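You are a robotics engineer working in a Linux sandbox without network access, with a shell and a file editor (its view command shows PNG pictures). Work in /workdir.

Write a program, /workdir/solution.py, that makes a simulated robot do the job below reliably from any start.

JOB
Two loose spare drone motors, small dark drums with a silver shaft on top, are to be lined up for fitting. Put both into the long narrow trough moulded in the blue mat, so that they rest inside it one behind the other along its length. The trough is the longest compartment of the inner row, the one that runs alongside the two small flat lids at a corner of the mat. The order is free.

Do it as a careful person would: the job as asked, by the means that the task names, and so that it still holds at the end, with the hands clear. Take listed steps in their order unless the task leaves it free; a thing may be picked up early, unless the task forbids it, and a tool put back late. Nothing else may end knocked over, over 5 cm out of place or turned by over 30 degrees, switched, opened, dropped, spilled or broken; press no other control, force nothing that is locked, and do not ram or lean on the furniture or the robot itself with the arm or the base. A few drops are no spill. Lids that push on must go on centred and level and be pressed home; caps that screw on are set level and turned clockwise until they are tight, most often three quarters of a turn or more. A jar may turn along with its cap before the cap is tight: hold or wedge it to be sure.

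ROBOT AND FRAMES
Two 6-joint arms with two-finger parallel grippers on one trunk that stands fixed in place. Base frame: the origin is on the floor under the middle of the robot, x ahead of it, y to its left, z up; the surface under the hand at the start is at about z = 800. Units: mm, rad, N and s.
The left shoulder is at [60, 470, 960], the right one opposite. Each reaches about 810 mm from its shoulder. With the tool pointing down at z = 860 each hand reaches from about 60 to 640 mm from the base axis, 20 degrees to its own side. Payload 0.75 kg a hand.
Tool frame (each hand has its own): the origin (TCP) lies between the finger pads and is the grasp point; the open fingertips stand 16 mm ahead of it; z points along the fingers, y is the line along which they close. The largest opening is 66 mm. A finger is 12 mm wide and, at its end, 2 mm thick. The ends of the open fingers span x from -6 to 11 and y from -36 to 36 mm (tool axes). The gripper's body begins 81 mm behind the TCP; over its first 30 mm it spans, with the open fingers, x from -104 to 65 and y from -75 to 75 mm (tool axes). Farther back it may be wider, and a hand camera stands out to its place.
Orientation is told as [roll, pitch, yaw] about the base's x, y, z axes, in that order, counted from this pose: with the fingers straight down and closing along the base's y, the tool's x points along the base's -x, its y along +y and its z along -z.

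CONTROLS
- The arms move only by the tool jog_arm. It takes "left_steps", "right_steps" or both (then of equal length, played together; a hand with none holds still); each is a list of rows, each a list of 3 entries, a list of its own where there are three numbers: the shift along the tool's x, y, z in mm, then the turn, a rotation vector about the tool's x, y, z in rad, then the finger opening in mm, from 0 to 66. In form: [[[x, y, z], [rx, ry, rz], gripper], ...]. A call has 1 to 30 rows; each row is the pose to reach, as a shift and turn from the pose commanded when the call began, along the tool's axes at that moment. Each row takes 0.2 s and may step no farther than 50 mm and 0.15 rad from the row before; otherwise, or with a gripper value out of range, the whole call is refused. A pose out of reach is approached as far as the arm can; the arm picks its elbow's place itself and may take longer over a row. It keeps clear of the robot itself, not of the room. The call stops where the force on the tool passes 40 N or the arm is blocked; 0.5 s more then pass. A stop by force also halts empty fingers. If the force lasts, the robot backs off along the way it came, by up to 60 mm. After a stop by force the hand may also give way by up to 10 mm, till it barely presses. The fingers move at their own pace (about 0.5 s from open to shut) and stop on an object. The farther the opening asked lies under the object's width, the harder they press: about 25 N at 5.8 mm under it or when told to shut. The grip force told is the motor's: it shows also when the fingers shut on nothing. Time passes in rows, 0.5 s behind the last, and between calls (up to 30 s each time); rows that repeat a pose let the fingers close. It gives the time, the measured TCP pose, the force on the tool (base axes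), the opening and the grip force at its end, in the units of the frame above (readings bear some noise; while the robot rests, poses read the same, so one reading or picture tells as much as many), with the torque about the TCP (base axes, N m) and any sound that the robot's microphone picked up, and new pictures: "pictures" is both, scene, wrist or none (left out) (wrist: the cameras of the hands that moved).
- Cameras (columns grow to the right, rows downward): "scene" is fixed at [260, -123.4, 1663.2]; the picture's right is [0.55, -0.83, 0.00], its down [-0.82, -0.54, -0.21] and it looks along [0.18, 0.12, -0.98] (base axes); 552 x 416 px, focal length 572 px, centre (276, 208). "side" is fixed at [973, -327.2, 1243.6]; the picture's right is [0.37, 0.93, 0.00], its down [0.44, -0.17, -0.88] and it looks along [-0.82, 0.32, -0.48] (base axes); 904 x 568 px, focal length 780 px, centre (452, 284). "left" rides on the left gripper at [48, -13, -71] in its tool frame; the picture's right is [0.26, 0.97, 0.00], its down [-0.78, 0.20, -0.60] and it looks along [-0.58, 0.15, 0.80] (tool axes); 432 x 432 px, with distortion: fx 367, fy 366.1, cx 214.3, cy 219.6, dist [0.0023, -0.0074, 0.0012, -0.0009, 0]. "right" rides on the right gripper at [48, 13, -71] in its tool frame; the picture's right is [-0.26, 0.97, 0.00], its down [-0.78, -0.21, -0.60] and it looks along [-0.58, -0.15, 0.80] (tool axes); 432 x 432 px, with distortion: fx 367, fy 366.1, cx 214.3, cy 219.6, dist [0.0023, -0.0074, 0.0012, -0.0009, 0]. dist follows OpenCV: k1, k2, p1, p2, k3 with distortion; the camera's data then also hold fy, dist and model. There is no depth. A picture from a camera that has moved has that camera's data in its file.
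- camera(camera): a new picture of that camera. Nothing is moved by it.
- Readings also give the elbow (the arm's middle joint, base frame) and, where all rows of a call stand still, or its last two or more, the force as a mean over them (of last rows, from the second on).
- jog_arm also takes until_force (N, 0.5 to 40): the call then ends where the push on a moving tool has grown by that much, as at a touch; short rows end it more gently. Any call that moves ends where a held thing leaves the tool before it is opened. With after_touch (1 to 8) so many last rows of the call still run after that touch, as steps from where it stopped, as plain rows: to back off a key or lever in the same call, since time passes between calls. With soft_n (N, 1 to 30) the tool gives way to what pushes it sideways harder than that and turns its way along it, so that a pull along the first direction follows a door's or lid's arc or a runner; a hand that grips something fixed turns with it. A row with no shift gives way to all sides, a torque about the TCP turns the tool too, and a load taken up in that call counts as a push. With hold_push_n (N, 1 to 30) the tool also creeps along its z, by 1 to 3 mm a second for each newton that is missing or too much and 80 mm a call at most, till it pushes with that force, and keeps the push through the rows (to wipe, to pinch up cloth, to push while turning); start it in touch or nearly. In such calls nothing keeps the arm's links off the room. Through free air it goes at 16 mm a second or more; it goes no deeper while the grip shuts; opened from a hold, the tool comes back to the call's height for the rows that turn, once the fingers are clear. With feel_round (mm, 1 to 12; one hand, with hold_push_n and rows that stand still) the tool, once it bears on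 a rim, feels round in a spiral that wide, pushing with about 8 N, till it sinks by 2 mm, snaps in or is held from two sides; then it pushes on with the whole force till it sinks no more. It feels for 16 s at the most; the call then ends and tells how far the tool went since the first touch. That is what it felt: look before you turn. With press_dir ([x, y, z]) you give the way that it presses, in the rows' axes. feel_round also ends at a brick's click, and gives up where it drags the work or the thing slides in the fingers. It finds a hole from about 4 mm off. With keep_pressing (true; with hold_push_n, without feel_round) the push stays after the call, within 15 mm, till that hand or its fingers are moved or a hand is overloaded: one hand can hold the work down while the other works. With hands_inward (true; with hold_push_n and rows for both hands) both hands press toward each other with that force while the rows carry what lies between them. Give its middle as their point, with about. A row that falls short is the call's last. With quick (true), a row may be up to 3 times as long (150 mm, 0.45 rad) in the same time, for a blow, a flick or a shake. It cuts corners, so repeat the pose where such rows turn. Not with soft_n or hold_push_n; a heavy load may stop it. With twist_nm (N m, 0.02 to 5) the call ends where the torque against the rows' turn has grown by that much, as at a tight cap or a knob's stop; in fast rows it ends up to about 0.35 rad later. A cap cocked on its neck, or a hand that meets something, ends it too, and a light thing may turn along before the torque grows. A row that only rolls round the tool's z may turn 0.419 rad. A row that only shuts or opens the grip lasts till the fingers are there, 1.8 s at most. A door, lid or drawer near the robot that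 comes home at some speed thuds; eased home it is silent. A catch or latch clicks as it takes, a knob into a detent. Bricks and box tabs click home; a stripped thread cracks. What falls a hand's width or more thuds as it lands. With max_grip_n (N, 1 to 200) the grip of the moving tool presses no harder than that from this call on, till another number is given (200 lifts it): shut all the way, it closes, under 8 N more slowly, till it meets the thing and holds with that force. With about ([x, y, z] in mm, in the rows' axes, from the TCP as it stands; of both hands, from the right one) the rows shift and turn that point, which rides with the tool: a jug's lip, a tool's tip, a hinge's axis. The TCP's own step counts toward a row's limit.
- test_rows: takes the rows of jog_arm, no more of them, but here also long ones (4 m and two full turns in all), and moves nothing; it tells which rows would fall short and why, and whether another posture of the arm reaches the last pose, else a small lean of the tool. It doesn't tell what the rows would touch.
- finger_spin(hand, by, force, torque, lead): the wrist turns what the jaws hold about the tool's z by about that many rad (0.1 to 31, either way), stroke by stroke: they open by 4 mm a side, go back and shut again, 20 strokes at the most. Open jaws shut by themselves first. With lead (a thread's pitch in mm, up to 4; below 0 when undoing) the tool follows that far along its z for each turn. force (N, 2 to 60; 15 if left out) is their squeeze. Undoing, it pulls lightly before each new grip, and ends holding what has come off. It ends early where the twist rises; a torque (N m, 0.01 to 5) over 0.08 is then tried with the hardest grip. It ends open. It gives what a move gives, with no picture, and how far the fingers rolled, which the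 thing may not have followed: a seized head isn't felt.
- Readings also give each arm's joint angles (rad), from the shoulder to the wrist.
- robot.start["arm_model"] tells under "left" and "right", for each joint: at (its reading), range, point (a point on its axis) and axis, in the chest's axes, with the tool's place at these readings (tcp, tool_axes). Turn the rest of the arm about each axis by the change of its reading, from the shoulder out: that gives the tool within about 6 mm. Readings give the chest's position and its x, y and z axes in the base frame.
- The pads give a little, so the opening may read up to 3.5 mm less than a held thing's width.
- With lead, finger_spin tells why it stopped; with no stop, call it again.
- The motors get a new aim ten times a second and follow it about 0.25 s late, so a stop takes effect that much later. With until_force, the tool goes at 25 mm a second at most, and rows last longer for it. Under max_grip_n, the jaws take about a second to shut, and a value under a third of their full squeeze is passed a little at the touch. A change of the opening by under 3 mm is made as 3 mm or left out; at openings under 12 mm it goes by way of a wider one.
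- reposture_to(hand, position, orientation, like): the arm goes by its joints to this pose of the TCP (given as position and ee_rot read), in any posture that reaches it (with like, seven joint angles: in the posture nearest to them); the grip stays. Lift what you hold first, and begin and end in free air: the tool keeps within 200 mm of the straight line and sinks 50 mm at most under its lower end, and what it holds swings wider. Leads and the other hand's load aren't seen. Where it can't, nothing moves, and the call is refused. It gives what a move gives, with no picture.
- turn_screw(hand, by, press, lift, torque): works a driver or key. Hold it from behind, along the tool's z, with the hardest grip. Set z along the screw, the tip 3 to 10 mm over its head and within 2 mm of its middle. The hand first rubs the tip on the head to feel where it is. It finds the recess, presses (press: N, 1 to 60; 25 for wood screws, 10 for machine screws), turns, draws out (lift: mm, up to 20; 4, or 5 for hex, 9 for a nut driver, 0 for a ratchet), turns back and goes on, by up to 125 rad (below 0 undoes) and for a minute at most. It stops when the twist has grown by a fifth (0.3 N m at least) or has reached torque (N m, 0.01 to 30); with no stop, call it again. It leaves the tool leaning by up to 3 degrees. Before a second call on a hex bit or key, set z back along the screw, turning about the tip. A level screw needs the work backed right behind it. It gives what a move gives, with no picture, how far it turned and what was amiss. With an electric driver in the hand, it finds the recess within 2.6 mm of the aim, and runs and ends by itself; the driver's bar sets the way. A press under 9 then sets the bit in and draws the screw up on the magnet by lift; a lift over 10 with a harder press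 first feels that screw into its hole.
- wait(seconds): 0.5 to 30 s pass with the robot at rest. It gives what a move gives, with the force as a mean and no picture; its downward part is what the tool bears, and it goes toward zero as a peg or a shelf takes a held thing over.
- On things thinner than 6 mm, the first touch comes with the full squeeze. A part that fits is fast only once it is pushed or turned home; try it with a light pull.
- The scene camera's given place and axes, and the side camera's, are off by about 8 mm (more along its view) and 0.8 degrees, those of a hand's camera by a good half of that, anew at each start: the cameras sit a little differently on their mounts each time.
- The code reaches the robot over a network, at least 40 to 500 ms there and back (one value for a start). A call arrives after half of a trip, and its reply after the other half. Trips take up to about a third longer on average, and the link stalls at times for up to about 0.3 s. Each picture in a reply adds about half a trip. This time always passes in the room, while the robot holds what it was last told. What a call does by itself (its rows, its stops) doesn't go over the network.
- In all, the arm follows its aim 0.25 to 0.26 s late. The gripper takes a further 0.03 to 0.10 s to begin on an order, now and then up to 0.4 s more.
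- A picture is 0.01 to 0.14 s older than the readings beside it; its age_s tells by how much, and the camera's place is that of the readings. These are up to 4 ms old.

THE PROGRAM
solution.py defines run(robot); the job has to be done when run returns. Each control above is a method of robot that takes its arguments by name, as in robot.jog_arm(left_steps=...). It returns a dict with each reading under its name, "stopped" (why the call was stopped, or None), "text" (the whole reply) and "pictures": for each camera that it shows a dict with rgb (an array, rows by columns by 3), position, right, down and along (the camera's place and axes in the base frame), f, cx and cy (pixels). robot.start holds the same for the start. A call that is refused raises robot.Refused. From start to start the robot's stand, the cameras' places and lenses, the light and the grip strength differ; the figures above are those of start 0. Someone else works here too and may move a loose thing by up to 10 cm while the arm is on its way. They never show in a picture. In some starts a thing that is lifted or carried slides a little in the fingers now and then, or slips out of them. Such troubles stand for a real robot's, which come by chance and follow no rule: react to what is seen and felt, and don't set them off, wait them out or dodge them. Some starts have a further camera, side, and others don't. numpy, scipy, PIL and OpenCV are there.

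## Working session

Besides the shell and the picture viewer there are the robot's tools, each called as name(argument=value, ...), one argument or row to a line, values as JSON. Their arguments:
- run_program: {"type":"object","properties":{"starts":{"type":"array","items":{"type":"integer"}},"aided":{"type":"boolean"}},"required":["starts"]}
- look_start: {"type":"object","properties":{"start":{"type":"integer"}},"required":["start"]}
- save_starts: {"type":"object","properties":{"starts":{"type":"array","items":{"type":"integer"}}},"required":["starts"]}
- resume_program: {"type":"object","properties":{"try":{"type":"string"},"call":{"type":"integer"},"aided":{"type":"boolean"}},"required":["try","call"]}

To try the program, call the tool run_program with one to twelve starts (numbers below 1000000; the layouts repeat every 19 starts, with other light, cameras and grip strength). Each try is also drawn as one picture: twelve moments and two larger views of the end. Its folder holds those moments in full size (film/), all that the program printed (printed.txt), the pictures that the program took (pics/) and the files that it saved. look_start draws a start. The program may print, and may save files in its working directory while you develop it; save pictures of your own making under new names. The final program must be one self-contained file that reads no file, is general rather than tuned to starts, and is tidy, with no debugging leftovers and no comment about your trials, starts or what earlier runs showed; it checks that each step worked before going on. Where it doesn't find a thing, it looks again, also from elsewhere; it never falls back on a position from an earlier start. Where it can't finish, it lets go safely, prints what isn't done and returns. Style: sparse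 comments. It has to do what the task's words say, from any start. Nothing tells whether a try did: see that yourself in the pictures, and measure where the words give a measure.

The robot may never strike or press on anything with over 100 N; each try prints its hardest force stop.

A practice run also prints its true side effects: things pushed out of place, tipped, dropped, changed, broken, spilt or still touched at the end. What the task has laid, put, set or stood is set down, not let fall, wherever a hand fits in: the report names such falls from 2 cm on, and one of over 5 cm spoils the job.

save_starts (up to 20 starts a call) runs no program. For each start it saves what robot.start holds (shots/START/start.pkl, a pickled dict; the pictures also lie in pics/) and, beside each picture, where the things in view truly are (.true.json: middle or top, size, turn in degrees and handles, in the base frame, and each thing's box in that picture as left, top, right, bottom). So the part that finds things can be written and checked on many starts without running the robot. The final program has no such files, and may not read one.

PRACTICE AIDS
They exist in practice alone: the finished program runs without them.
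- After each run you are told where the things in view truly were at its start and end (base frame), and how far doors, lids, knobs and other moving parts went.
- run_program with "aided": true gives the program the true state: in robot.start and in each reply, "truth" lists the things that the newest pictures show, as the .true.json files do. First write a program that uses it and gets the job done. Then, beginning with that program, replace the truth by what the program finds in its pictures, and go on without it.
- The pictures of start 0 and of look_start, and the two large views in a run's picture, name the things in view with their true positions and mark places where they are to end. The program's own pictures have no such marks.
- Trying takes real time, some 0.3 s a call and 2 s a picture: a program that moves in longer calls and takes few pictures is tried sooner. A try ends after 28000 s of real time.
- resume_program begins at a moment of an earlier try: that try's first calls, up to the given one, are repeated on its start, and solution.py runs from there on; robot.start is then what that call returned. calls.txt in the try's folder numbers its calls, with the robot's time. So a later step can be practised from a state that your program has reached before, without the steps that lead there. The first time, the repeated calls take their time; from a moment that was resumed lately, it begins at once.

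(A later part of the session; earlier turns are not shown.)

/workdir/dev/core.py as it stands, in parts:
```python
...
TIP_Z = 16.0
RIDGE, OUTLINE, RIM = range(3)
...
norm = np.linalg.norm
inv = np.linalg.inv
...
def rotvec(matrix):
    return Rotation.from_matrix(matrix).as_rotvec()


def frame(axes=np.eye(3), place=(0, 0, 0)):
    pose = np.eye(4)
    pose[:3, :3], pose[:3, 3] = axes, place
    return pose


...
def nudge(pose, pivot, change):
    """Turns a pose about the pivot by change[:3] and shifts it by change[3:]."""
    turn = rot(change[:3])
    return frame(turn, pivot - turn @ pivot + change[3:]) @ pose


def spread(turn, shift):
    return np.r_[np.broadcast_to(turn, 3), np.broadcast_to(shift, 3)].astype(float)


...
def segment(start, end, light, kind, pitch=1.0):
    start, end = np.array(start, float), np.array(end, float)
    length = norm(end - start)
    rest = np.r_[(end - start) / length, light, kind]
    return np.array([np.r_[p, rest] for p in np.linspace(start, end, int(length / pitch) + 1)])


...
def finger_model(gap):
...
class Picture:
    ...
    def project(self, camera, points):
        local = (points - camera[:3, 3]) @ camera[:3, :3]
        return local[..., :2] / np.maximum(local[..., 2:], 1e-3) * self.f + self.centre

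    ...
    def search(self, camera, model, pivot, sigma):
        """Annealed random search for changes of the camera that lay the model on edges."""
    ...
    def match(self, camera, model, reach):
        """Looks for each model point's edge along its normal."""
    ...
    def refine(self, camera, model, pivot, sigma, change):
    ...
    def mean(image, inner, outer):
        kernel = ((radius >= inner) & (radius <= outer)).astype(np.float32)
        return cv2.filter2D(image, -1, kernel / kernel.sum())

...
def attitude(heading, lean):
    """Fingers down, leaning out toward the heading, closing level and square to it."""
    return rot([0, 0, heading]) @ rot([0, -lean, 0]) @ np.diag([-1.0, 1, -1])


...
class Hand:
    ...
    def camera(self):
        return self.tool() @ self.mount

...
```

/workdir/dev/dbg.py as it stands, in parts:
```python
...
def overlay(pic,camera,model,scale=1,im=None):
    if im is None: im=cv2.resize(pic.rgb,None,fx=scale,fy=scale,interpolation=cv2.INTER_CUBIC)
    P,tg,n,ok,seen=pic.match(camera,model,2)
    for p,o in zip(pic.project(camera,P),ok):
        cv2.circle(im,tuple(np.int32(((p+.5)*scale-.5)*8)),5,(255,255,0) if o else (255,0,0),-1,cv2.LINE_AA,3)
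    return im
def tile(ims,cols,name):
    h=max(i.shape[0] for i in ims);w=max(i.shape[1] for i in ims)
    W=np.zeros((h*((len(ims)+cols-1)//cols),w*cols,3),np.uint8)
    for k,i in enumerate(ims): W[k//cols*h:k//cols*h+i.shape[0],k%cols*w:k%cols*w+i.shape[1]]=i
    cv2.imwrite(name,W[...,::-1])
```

View /workdir/m0.png

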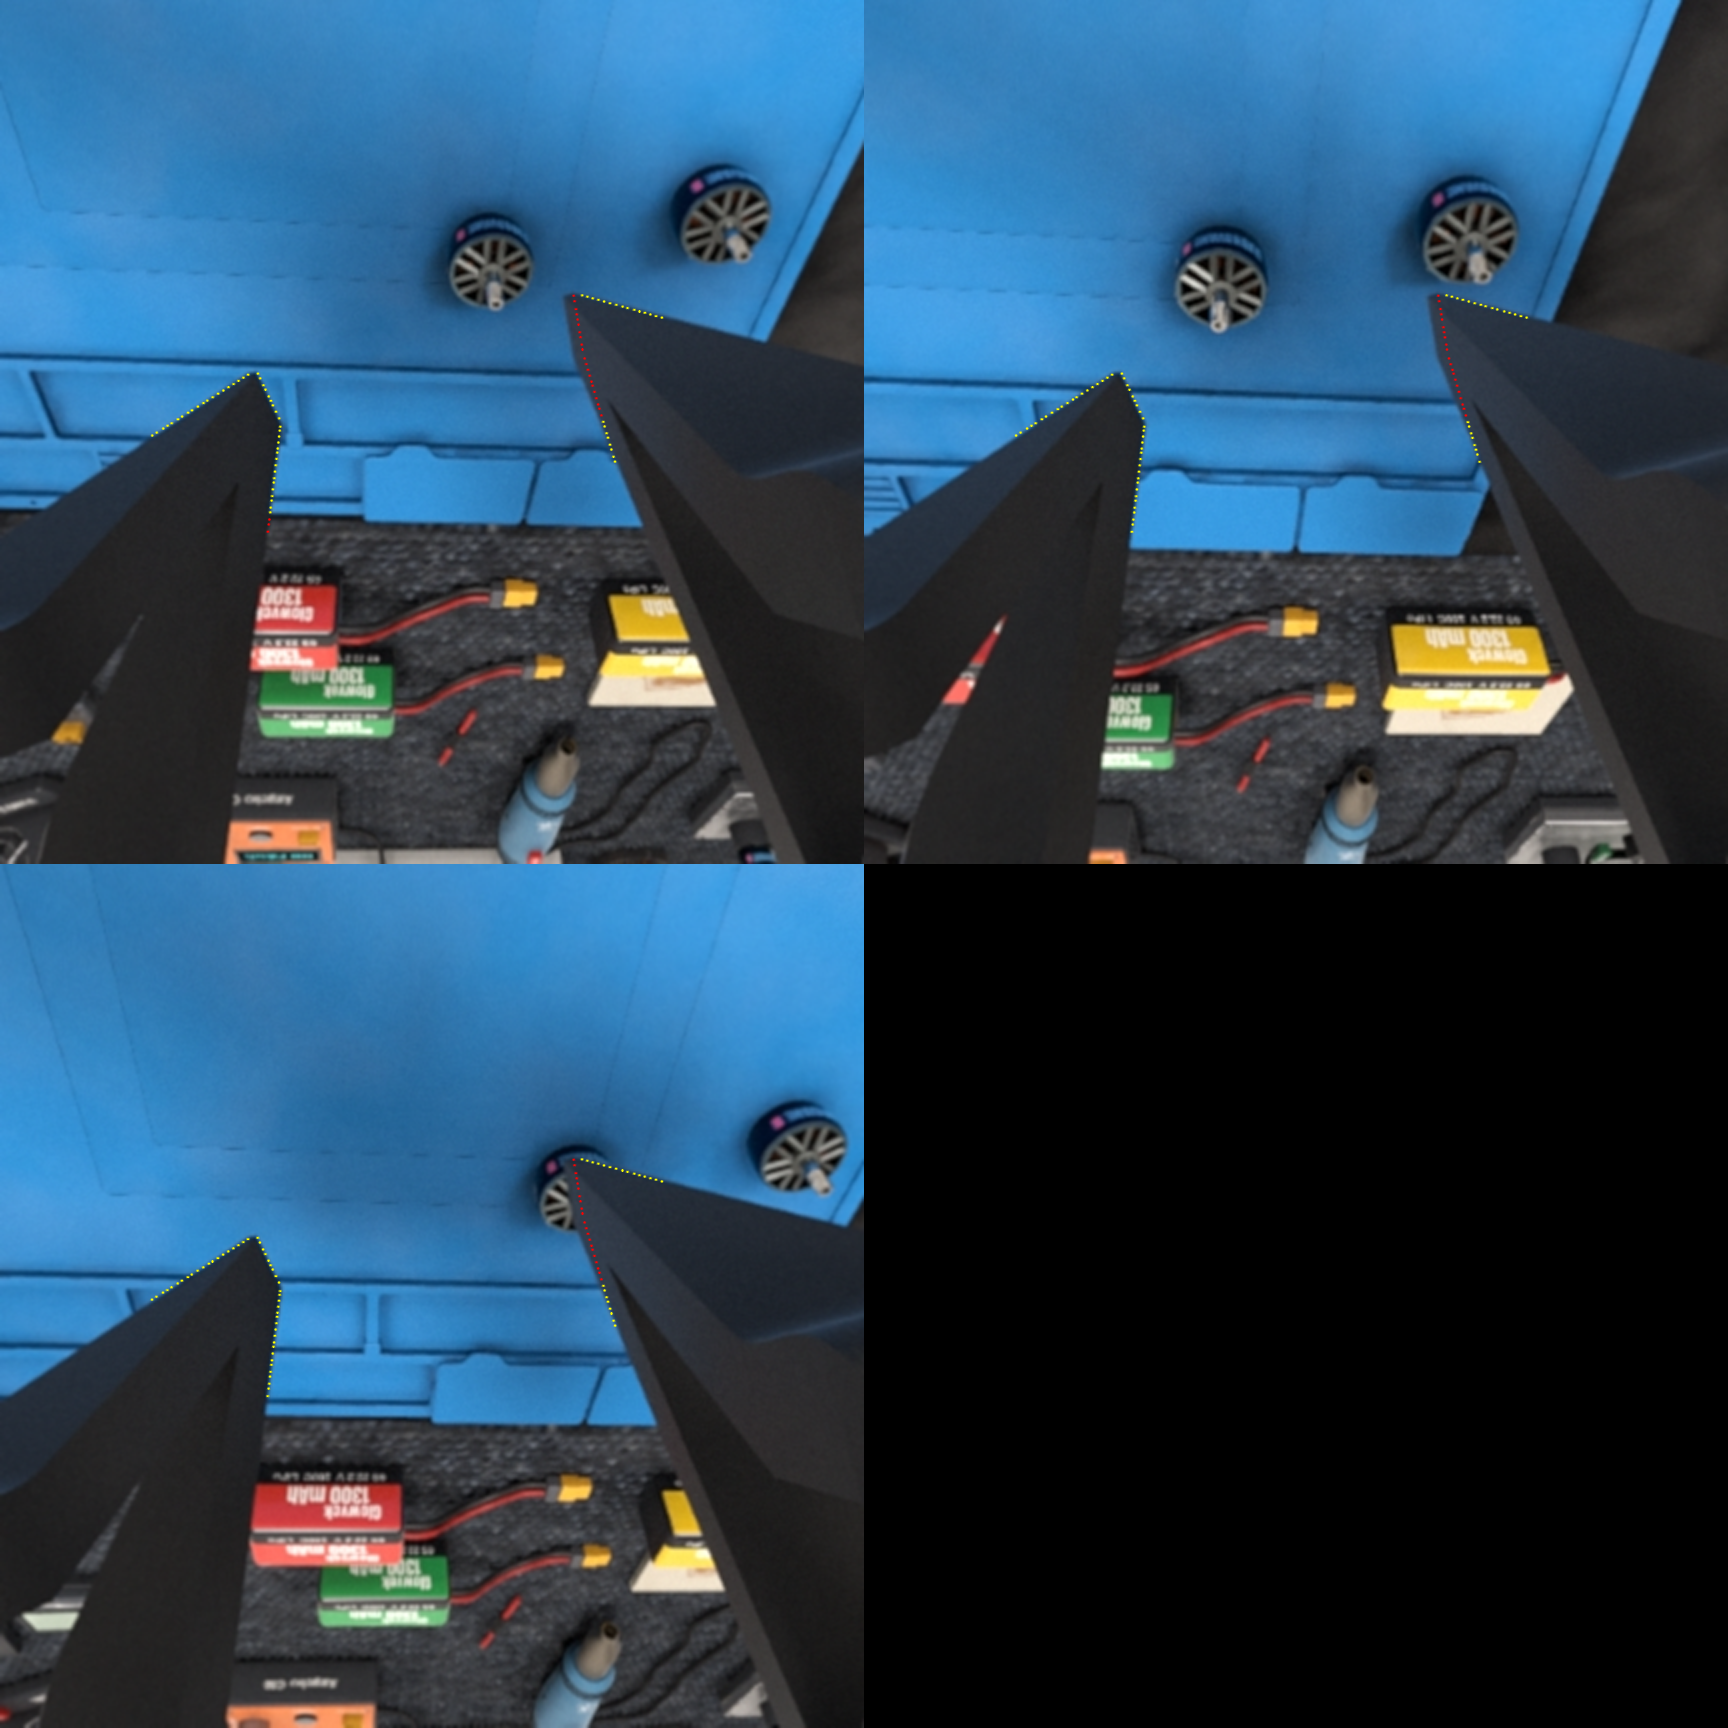

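```bash
cd /workdir; cat > dev/t8.py <<'E'
import sys; sys.path.insert(0,'dev')
from core import *; from dbg import *
LOG,LOOKS=pickle.load(open('runs/007_start4/log.pkl','rb'))
ims=[]
for i in (4,5):
    r=LOG[i][2]
    pic=Picture(r['pictures']['right'])
    print({k:v for k,v in r['pictures']['right'].items() if k!='rgb'})
    turn = Rotation.from_euler("xyz", r["right_ee_rot"]).as_matrix()
    pose=frame(turn @ attitude(0, 0), r["right_position"])
    guess=inv(pose)@pic.told
    m=finger_model(r['right_finger_gap'])
    for sg in (spread(0.005,6),spread(0.01,8),spread(0.02,10)):
      pivot=np.array([0,0,TIP_Z])
      for st in [np.zeros(6)]+pic.search(guess,m,pivot,sg):
        sc,fit=pic.refine(guess,m,pivot,sg,st)
        print(round(sc,1),fit.count,round(fit.share,2),(fit.points[:,1]>0).sum(),(fit.points[:,1]<0).sum(),guess[:3,3],fit.camera[:3,3],np.degrees(rotvec(fit.camera[:3,:3]@guess[:3,:3].T)))
      print()
    fit=pic.fit(guess,m,pivot,sg)
    ims.append(overlay(pic,fit.camera,m,4)[400:1200,200:1500])
tile(ims,1,'m0.png')
E
python3 dev/t8.py
```

```text
{'position': array([ 340.8,  -91.8, 1015.3]), 'right': array([-0.1,  1. ,  0. ]), 'down': array([0.7, 0. , 0.7]), 'along': array([ 0.7,  0.1, -0.7]), 'f': 367.0, 'cx': 214.3, 'cy': 219.6, 'fy': 366.1, 'dist': array([ 0., -0.,  0., -0.,  0.]), 'model': 'radial', 'age_s': 0.045}
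37.9 45 0.71 0 45 [ 47.5  14.3 -69.9] [ 49.6  13.7 -71.1] [ 0. -0.  0.]
54.8 65 0.75 22 43 [ 47.5  14.3 -69.9] [ 51.5  15.4 -75.5] [-0.1 -0.   0.2]
50.5 62 0.7 17 45 [ 47.5  14.3 -69.9] [ 51.8  15.5 -75.9] [-0.1 -0.   0.2]
55.8 66 0.75 22 44 [ 47.5  14.3 -69.9] [ 51.5  15.3 -75.3] [-0.1 -0.   0.2]
54.8 65 0.75 22 43 [ 47.5  14.3 -69.9] [ 51.5  15.4 -75.5] [-0.1 -0.   0.2]
50.7 62 0.71 18 44 [ 47.5  14.3 -69.9] [ 51.8  15.5 -76. ] [-0.1 -0.   0.2]

43.3 49 0.79 4 45 [ 47.5  14.3 -69.9] [ 50.6  14.4 -72.5] [ 0.  -0.1 -0. ]
65.4 74 0.86 32 42 [ 47.5  14.3 -69.9] [ 52.3  16.1 -78.3] [-0.6  0.   0.8]
65.4 74 0.86 32 42 [ 47.5  14.3 -69.9] [ 52.3  16.1 -78.3] [-0.7  0.   0.8]
69.2 77 0.89 34 43 [ 47.5  14.3 -69.9] [ 52.3  16.1 -78.3] [-0.7  0.   0.8]
66.8 75 0.87 32 43 [ 47.5  14.3 -69.9] [ 52.3  16.1 -78.3] [-0.7  0.   0.8]
66.4 75 0.86 33 42 [ 47.5  14.3 -69.9] [ 52.3  16.1 -78.3] [-0.7  0.   0.8]

47.5 52 0.84 7 45 [ 47.5  14.3 -69.9] [ 50.8  14.4 -72.2] [ 0.1 -0.3 -0.1]
67.2 74 0.86 32 42 [ 47.5  14.3 -69.9] [ 52.3  16.  -78.4] [-0.8  0.   0.9]
67.2 74 0.86 32 42 [ 47.5  14.3 -69.9] [ 52.3  15.9 -78.4] [-0.8  0.   0.8]
65.8 73 0.85 31 42 [ 47.5  14.3 -69.9] [ 52.3  15.9 -78.4] [-0.8  0.   0.8]
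65.8 73 0.85 31 42 [ 47.5  14.3 -69.9] [ 52.3  15.9 -78.4] [-0.8  0.   0.8]
65.8 73 0.85 31 42 [ 47.5  14.3 -69.9] [ 52.3  15.9 -78.4] [-0.8  0.   0.9]

{'position': array([345.1, -52.2, 996.9]), 'right': array([-0.1,  1. ,  0. ]), 'down': array([0.7, 0. , 0.7]), 'along': array([ 0.7,  0.1, -0.7]), 'f': 367.0, 'cx': 214.3, 'cy': 219.6, 'fy': 366.1, 'dist': array([ 0., -0.,  0., -0.,  0.]), 'model': 'radial', 'age_s': 0.03}
39.9 47 0.72 0 47 [ 47.5  14.1 -70.4] [ 49.7  13.8 -71.3] [ 0. -0. -0.]
46.5 59 0.66 12 47 [ 47.5  14.1 -70.4] [ 51.9  15.5 -76.2] [-0.1 -0.   0.2]
42.8 56 0.63 10 46 [ 47.5  14.1 -70.4] [ 52.1  15.7 -76.6] [-0.1 -0.   0.2]
60.7 69 0.8 21 48 [ 47.5  14.1 -70.4] [ 51.4  15.2 -75.2] [-0.1 -0.   0.2]
57.6 68 0.75 21 47 [ 47.5  14.1 -70.4] [ 51.4  15.2 -75.3] [-0.1 -0.   0.2]
46.5 59 0.66 12 47 [ 47.5  14.1 -70.4] [ 52.   15.6 -76.3] [-0.1 -0.   0.2]

42.4 49 0.75 0 49 [ 47.5  14.1 -70.4] [ 50.   14.  -71.6] [ 0.1 -0.1 -0. ]
71.8 79 0.9 33 46 [ 47.5  14.1 -70.4] [ 52.3  16.1 -78.4] [-0.6  0.   0.7]
70.4 78 0.89 32 46 [ 47.5  14.1 -70.4] [ 52.2  16.  -78.3] [-0.6  0.1  0.7]
72.8 80 0.9 34 46 [ 47.5  14.1 -70.4] [ 52.2  16.  -78.4] [-0.6  0.1  0.7]
71.8 79 0.9 33 46 [ 47.5  14.1 -70.4] [ 52.3  16.  -78.3] [-0.6  0.   0.8]
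71.8 79 0.9 33 46 [ 47.5  14.1 -70.4] [ 52.3  16.  -78.4] [-0.6  0.1  0.8]

42.4 49 0.75 0 49 [ 47.5  14.1 -70.4] [ 50.3  14.2 -71.3] [ 0.2 -0.3 -0. ]
70.6 77 0.88 31 46 [ 47.5  14.1 -70.4] [ 52.2  15.9 -78.5] [-0.8  0.1  0.9]
72.1 78 0.89 32 46 [ 47.5  14.1 -70.4] [ 52.1  16.  -78.5] [-0.8  0.1  0.9]
70.6 77 0.88 31 46 [ 47.5  14.1 -70.4] [ 52.2  15.9 -78.5] [-0.8  0.1  0.9]
72.1 78 0.89 32 46 [ 47.5  14.1 -70.4] [ 52.2  15.9 -78.5] [-0.8  0.1  0.9]
70.6 77 0.88 31 46 [ 47.5  14.1 -70.4] [ 52.2  15.9 -78.5] [-0.8  0.1  0.9]
```

View /workdir/m0.png

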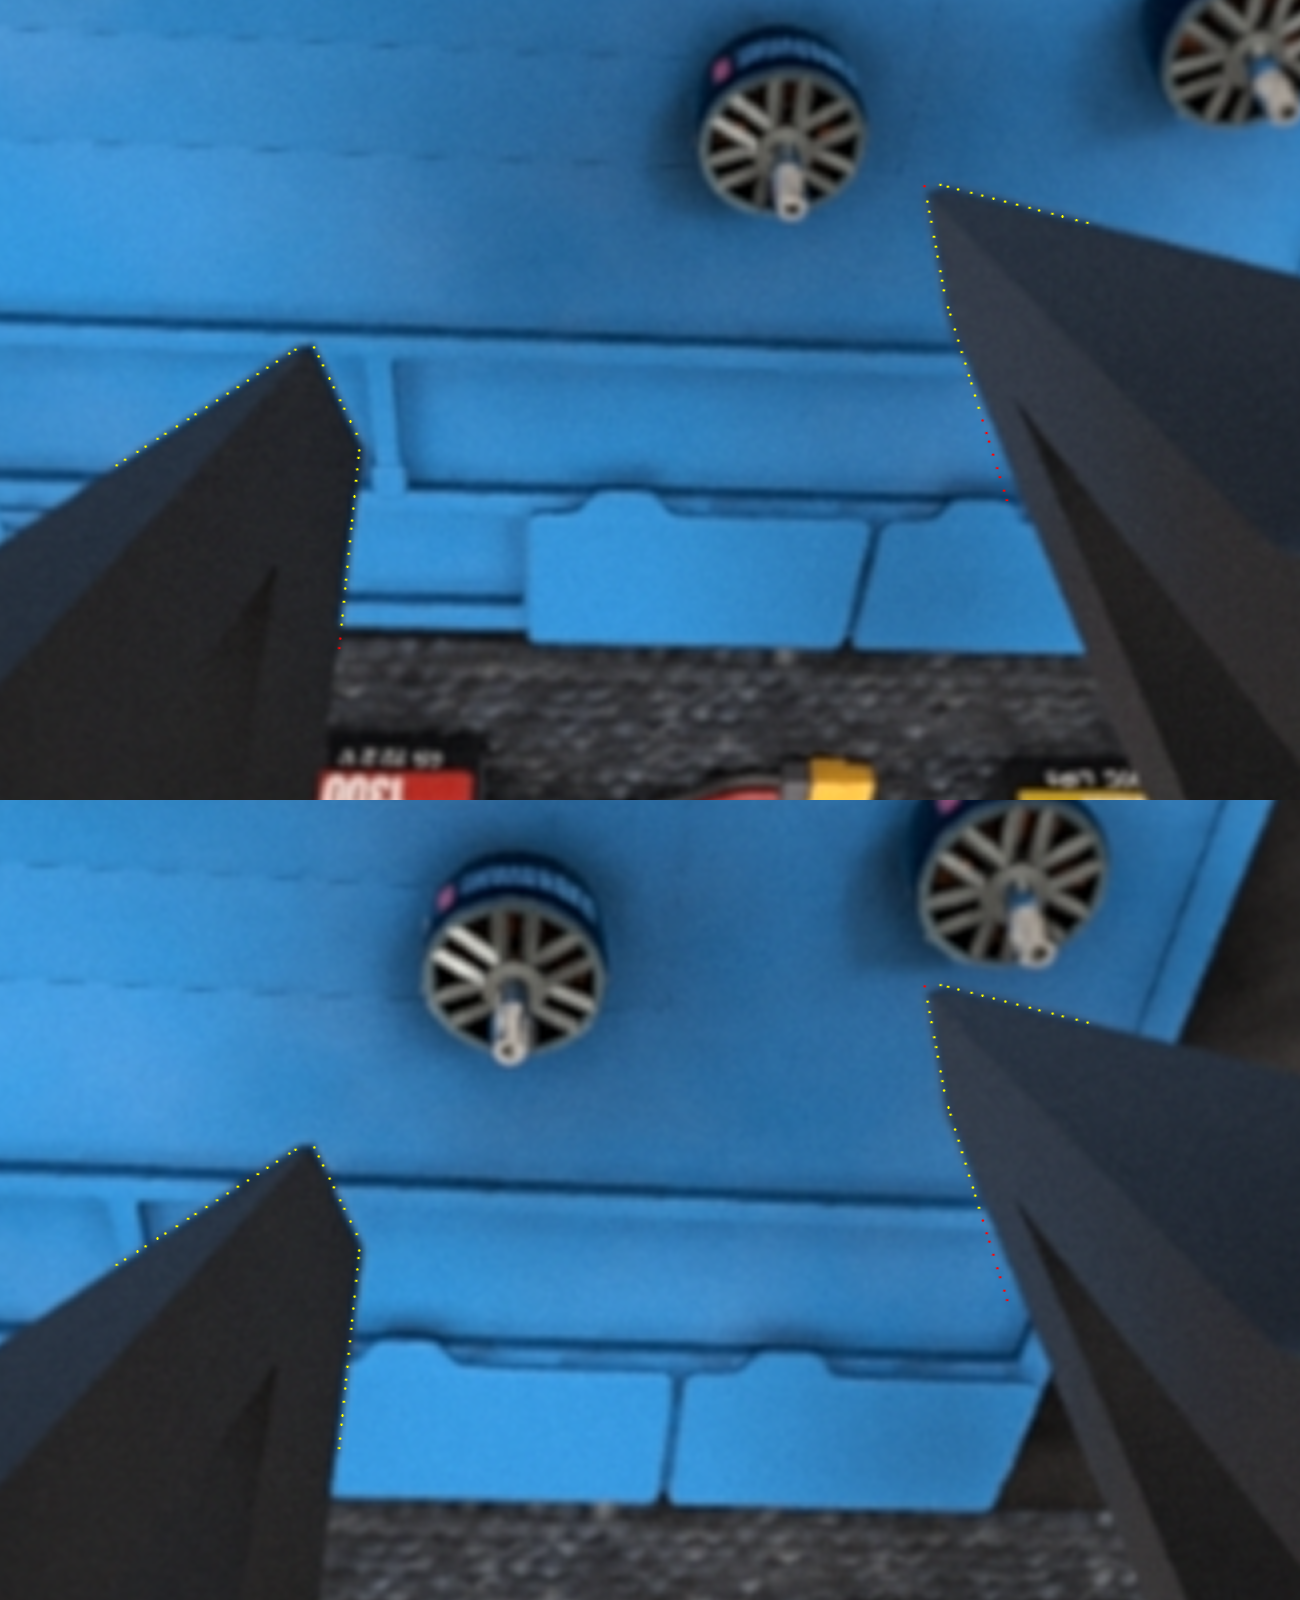

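```bash
cd /workdir; cat > dev/t9.py <<'E'
import sys; sys.path.insert(0,'dev')
from core import *; from dbg import *
from scipy.optimize import least_squares
data=[]
for f in sorted(glob.glob('runs/007_start*/log.pkl')):
    LOG,LOOKS=pickle.load(open(f,'rb'))
    per={}
    for i,(name,kw,r) in enumerate(LOG):
        if name!='jog_arm': continue
        for side,p in r.get('pictures',{}).items():
            if side not in('left','right'): continue
            gap=r[side+'_finger_gap']
            if r[side+'_grip_force']>1 or gap<35: continue
            if r[side+'_position'][2]<850: continue
            turn = Rotation.from_euler("xyz", r[side+"_ee_rot"]).as_matrix()
            pose=frame(turn @ attitude(0, 0), r[side+"_position"])
            L=per.setdefault(side,[])
            if sum(abs(g-gap)<2 for g,_,_ in L)<3:
                pic=Picture(p); L.append((gap,pic,inv(pose)@pic.told))
    for side,L in per.items(): data.append((f,side,L))
def segs(gap,q):
    out=[]
    for s in (-1,1):
        y=s*gap/2
        out+=[((-3.8,y+s*q[0],TIP_Z),(3.8,y+s*q[0],TIP_Z),(0,-s,1)),
              ((q[1],y+s*q[2],TIP_Z-1.5),(q[3],y+s*q[4],TIP_Z-20),(-1,-s,0)),
              ((q[5],y+s*1,TIP_Z-1.5),(q[6],y+s*q[7],TIP_Z-20),(1,s,0))]
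    return out
q0=np.array([0,-5.2,0,-9,0,4.6,9.5,7.3])
def model(gap,q): return np.vstack([segment(a,b,l,OUTLINE,0.4) for a,b,l in segs(gap,q)])
cams=[]
for f,side,L in data:
    gap,pic,g=L[0]
    fit=pic.fit(g,model(gap,q0),(0,0,TIP_Z),spread(0.01,8)); cams.append(fit.camera)
    print(f,side,[round(g) for g,_,_ in L],fit.count,round(fit.share,2),fit.camera[:3,3]-g[:3,3],np.degrees(rotvec(fit.camera[:3,:3]@g[:3,:3].T)))
q=q0.copy()
piv=np.array([0,0,TIP_Z])
for it in range(3):
    obs=[]
    for k,(f,side,L) in enumerate(data):
        for gap,pic,g in L:
            for j,(a,b,l) in enumerate(segs(gap,q)):
                P,tg,n,ok,sh=pic.match(cams[k],segment(a,b,l,OUTLINE,0.4),4)
                if ok.sum()>3: obs.append((k,gap,j,pic,tg[ok]))
    def res(x):
        qq=x[:8]; out=[(qq-q0)/3]
        cs=[nudge(cams[k],piv,x[8+6*k:14+6*k]) for k in range(len(data))]
        for k,gap,j,pic,tg in obs:
            a,b,_=segs(gap,qq)[j]
            A,B=pic.project(cs[k],np.array([a,b],float)); d=(B-A)/norm(B-A)
            out.append(((tg-A)@np.array([-d[1],d[0]]))/0.7)
        for k,(f,side,L) in enumerate(data):
            g=L[0][2]; rel=inv(g)@cs[k]
            out.append(rel[:3,3]/np.array([3,3,7])); out.append(rotvec(rel[:3,:3])/0.006)
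        return np.concatenate(out)
    r=least_squares(res,np.r_[q,np.zeros(6*len(data))],loss='soft_l1',x_scale=np.r_[np.ones(8),np.tile([.01]*3+[1]*3,len(data))])
    q=r.x[:8]; cams=[nudge(cams[k],piv,r.x[8+6*k:14+6*k]) for k in range(len(data))]
    print(np.round(q,2).tolist(),np.sqrt((r.fun**2).mean()),np.median(np.abs(r.fun)))
for k,(f,side,L) in enumerate(data):
    rel=inv(L[0][2])@cams[k]; print(f,side,rel[:3,3],np.degrees(rotvec(rel[:3,:3])),cams[k][:3,3])
E
python3 dev/t9.py
```

```text
runs/007_start0/log.pkl right [46, 46, 46, 37, 37] 88 0.89 [-6.2 -5.5  6.7] [-0.3 -0.2  0.4]
runs/007_start1/log.pkl right [46, 46, 46, 37, 37, 35, 38] 83 0.89 [-4.6  3.5 -0.9] [-0.4 -0.2  0.5]
runs/007_start2/log.pkl left [46, 46, 46, 37] 78 0.85 [-4.8 -2.6 -5.3] [ 0.2 -0.2 -0.2]
runs/007_start2/log.pkl right [46, 46, 46, 37] 80 0.91 [ 2.1 -1.3 -6.7] [-0.2 -0.2  0.3]
runs/007_start3/log.pkl right [46, 46, 46, 36, 37] 73 0.88 [-6.  -2.2 -1.5] [-0.3 -0.1  0.3]
runs/007_start4/log.pkl right [46, 46, 46] 73 0.88 [ 4.9  1.7 -8.3] [-0.7 -0.1  0.7]
runs/007_start5/log.pkl left [46, 46, 46, 37] 79 0.89 [-1.7  1.3 -4.4] [ 0.2 -0.2 -0.3]
[-0.11, -3.31, -0.16, -9.39, 1.48, 7.37, 11.04, 9.34] 0.4005721747613093 0.16115441969618394
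[-0.09, -3.29, -0.1, -9.39, 1.55, 7.54, 11.23, 9.12] 0.44080050865607323 0.15854589081180148
[-0.1, -3.26, -0.12, -9.37, 1.53, 7.53, 11.22, 9.14] 0.45301483723788544 0.15529679999519225
runs/007_start0/log.pkl right [-3.   0.2  8.6] [ 0.3 -0.7  0.2] [ 43.5   9.9 -64.1]
runs/007_start1/log.pkl right [3.4 1.6 0.4] [0.2 0.4 0.6] [ 47.5  15.5 -72.2]
runs/007_start2/log.pkl left [-2.4  4.6 -2.9] [ 0.  -0.5 -0.1] [ 45.1 -13.9 -74.6]
runs/007_start2/log.pkl right [-2.   0.5 -7.5] [-0.1 -0.2  0.3] [ 51.3  10.8 -77.2]
runs/007_start3/log.pkl right [-1.3  4.2  1.7] [0.2 0.1 0.5] [ 45.3  10.1 -72.5]
runs/007_start4/log.pkl right [ -0.   -0.7 -10.9] [0.5 0.  0.9] [ 54.3  16.  -78.1]
runs/007_start5/log.pkl left [ 1.2  2.3 -3.5] [ 0.   0.1 -0.3] [ 47.8 -11.4 -74.2]
```

```bash
cd /workdir; cat > dev/t10.py <<'E'
import sys; sys.path.insert(0,'dev')
from core import *; from dbg import *
def segs(gap,q):
    out=[]
    for s in (-1,1):
        y=s*gap/2
        out+=[((-2.5,y+s*q[0],TIP_Z),(6,y+s*q[0],TIP_Z),(0,-s,1)),
              ((q[1],y+s*q[2],TIP_Z-1.5),(q[3],y+s*q[4],TIP_Z-20),(-1,-s,0)),
              ((q[5],y+s*1,TIP_Z-1.5),(q[6],y+s*q[7],TIP_Z-20),(1,s,0))]
    return out
q=[-0.1, -3.26, -0.12, -9.37, 1.53, 7.53, 11.22, 9.14]
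def model(gap,q): return np.vstack([segment(a,b,l,OUTLINE,0.4) for a,b,l in segs(gap,q)])
R=[];ims=[]
for s in range(20):
    r=pickle.load(open(f'shots/{s}/start.pkl','rb'))
    for side in('left','right'):
        pic=Picture(r['pictures'][side])
        turn = Rotation.from_euler("xyz", r[side+"_ee_rot"]).as_matrix()
        pose=frame(turn @ attitude(0, 0), r[side+"_position"])
        g=inv(pose)@pic.told
        m=model(r[side+'_finger_gap'],q)
        fit=pic.fit(g,m,(0,0,TIP_Z),spread(0.007,7))
        a,b=(fit.points[:,1]>0).sum(),(fit.points[:,1]<0).sum()
        ok=min(a,b)>=25 and fit.share>0.75
        print(s,side,a,b,round(fit.share,2),g[:3,3],fit.camera[:3,3]-g[:3,3],np.degrees(rotvec(fit.camera[:3,:3]@g[:3,:3].T)),ok)
        if ok: R.append(np.r_[fit.camera[:3,3]-g[:3,3],fit.camera[:3,3]]); 
        if ok and len(ims)<4: ims.append(overlay(pic,fit.camera,m,2))
R=np.array(R);print(len(R),R.mean(0),R.std(0))
if ims: tile(ims,2,'m0.png')
E
python3 dev/t10.py
```

```text
0 left 0 53 0.91 [ 48.7 -12.4 -69.8] [-2.9  3.4  8.6] [-0.  0.  0.] False
0 right 60 62 1.0 [ 47.8  14.  -71.2] [-3.6 -5.   6.9] [0.  0.  0.3] True
1 left 0 23 1.0 [ 48.4 -13.8 -69.9] [-3.1 -0.3 -1.3] [ 0.  0. -0.] False
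1 right 56 31 0.98 [ 49.6  11.8 -71.2] [-1.9  4.4 -1.1] [-0.2 -0.   0.3] True
2 left 0 12 1.0 [ 47.  -12.8 -70. ] [-2.2  0.8 -0.8] [-0. -0. -0.] False
2 right 54 52 1.0 [ 46.8  12.1 -71.2] [ 4.7 -1.6 -6.5] [-0.1 -0.1  0.2] True
3 left 0 20 1.0 [ 48.6 -13.2 -69.8] [ 0.1 -3.4 -0.5] [-0.  0.  0.] False
3 right 55 52 0.96 [ 49.4  12.5 -71.2] [-3.7 -2.1 -1.1] [-0.2  0.   0.3] True
4 left 0 54 1.0 [ 49.3 -12.3 -69.5] [-6.3  6.4  1.9] [-0.1 -0.1  0. ] False
4 right 50 9 0.98 [ 48.5  13.9 -70.1] [ 6.8  2.  -9.4] [-0.1  0.1  0. ] False
5 left 0 52 0.93 [ 47.3 -13.1 -69.9] [-0.5  1.3 -2. ] [-0. -0. -0.] False
5 right 47 56 0.99 [ 47.5  11.4 -71.2] [2.6 0.2 0.4] [ 0.1 -0.1 -0.1] True
6 left 0 34 0.85 [ 48.6 -13.4 -69.9] [-0.3 -0.8 -0.3] [ 0.  0. -0.] False
6 right 57 37 0.98 [ 49.   12.5 -71. ] [-5.4  2.5 -1.7] [ 0.1 -0.1  0. ] True
7 left 0 49 1.0 [ 47.  -12.8 -69.8] [ 5.2 -0.3 -0.9] [ 0.1 -0.  -0. ] False
7 right 51 52 0.98 [ 46.8  12.2 -71.3] [ 1.3  2.2 -5.9] [ 0.   0.  -0.1] True
8 left 0 58 1.0 [ 46.9 -13.4 -69.6] [-4.7  2.6  0.6] [-0.1 -0.1  0. ] False
8 right 55 55 1.0 [ 47.1  11.1 -71.6] [ 0.2  3.8 -3.5] [ 0.1 -0.1 -0.2] True
9 left 0 11 1.0 [ 48.4 -13.8 -70. ] [ 0. -0.  0.] [-0. -0.  0.] False
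9 right 51 53 1.0 [ 49.4  11.7 -71.2] [-1.2  1.9 -7.3] [ 0.1 -0.1 -0.2] True
10 left 0 56 1.0 [ 49.2 -12.8 -69.9] [-3.   3.1 -6.8] [ 0.1  0.  -0.1] False
10 right 59 42 0.99 [ 49.3  13.3 -71.3] [-4.6 -0.3 -0. ] [-0.  -0.   0.1] True
11 left 0 10 1.0 [ 48.1 -13.6 -69.8] [-1.2  0.5 -0.5] [-0. -0. -0.] False
11 right 54 53 1.0 [ 49.2  11.8 -71.5] [ 0.5  0.1 -6.3] [-0.1 -0.1  0.1] True
12 left 0 0 0.0 [ 49.2 -12.9 -69.9] [0. 0. 0.] [0. 0. 0.] False
12 right 42 53 0.99 [ 49.4  13.9 -71.3] [ 3.1 -2.8 -3.4] [-0.2  0.   0.3] True
13 left 0 60 1.0 [ 48.7 -13.1 -70. ] [-5.1  2.6  0.5] [-0.  0.  0.] False
13 right 59 30 0.98 [ 48.9  13.2 -71.3] [-5.9  5.7  3. ] [-0.1  0.   0.1] True
14 left 0 57 1.0 [ 48.5 -11.9 -69.5] [-6.7  4.1  2.6] [-0.1  0.   0. ] False
14 right 54 54 1.0 [ 47.8  14.1 -71.4] [-1.2 -8.8 -1.7] [ 0.  -0.1  0.1] True
15 left 0 51 0.96 [ 49.  -13.6 -69.7] [ 0.4  2.2 -1.7] [ 0.1  0.  -0. ] False
15 right 55 56 1.0 [ 49.7  13.  -71.3] [-1.5  3.  -2.5] [-0.  0. -0.] True
16 left 0 53 0.98 [ 48.8 -13.2 -69.9] [0.8 2.6 1.4] [ 0.   0.1 -0. ] False
16 right 64 59 1.0 [ 49.3  12.6 -71.4] [-4.4  1.8  6.7] [-0. -0. -0.] True
17 left 0 3 1.0 [ 47.  -12.3 -69.9] [ 0.7 -0.3  0.3] [-0. -0.  0.] False
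17 right 44 57 1.0 [ 46.6  12.4 -71. ] [ 0.2 -3.8 -0.2] [ 0.2  0.  -0.3] True
18 left 0 60 1.0 [ 49.3 -12.7 -69.8] [-3.6 -3.1  3.2] [-0.   0.1  0. ] False
18 right 62 63 1.0 [ 49.3  14.  -71. ] [-7.  -3.1  5.3] [-0.1 -0.   0.3] True
19 left 0 15 1.0 [ 48.8 -12.3 -69.6] [ 0.1 -0.   0. ] [ 0.  0. -0.] False
19 right 42 50 1.0 [ 48.5  14.  -71.1] [ 1.3  0.6 -8.8] [ 0.2  0.1 -0.4] True
19 [ -1.4  -0.1  -1.5  47.1  12.6 -72.7] [3.2 3.5 4.4 2.8 3.1 4.5]
```

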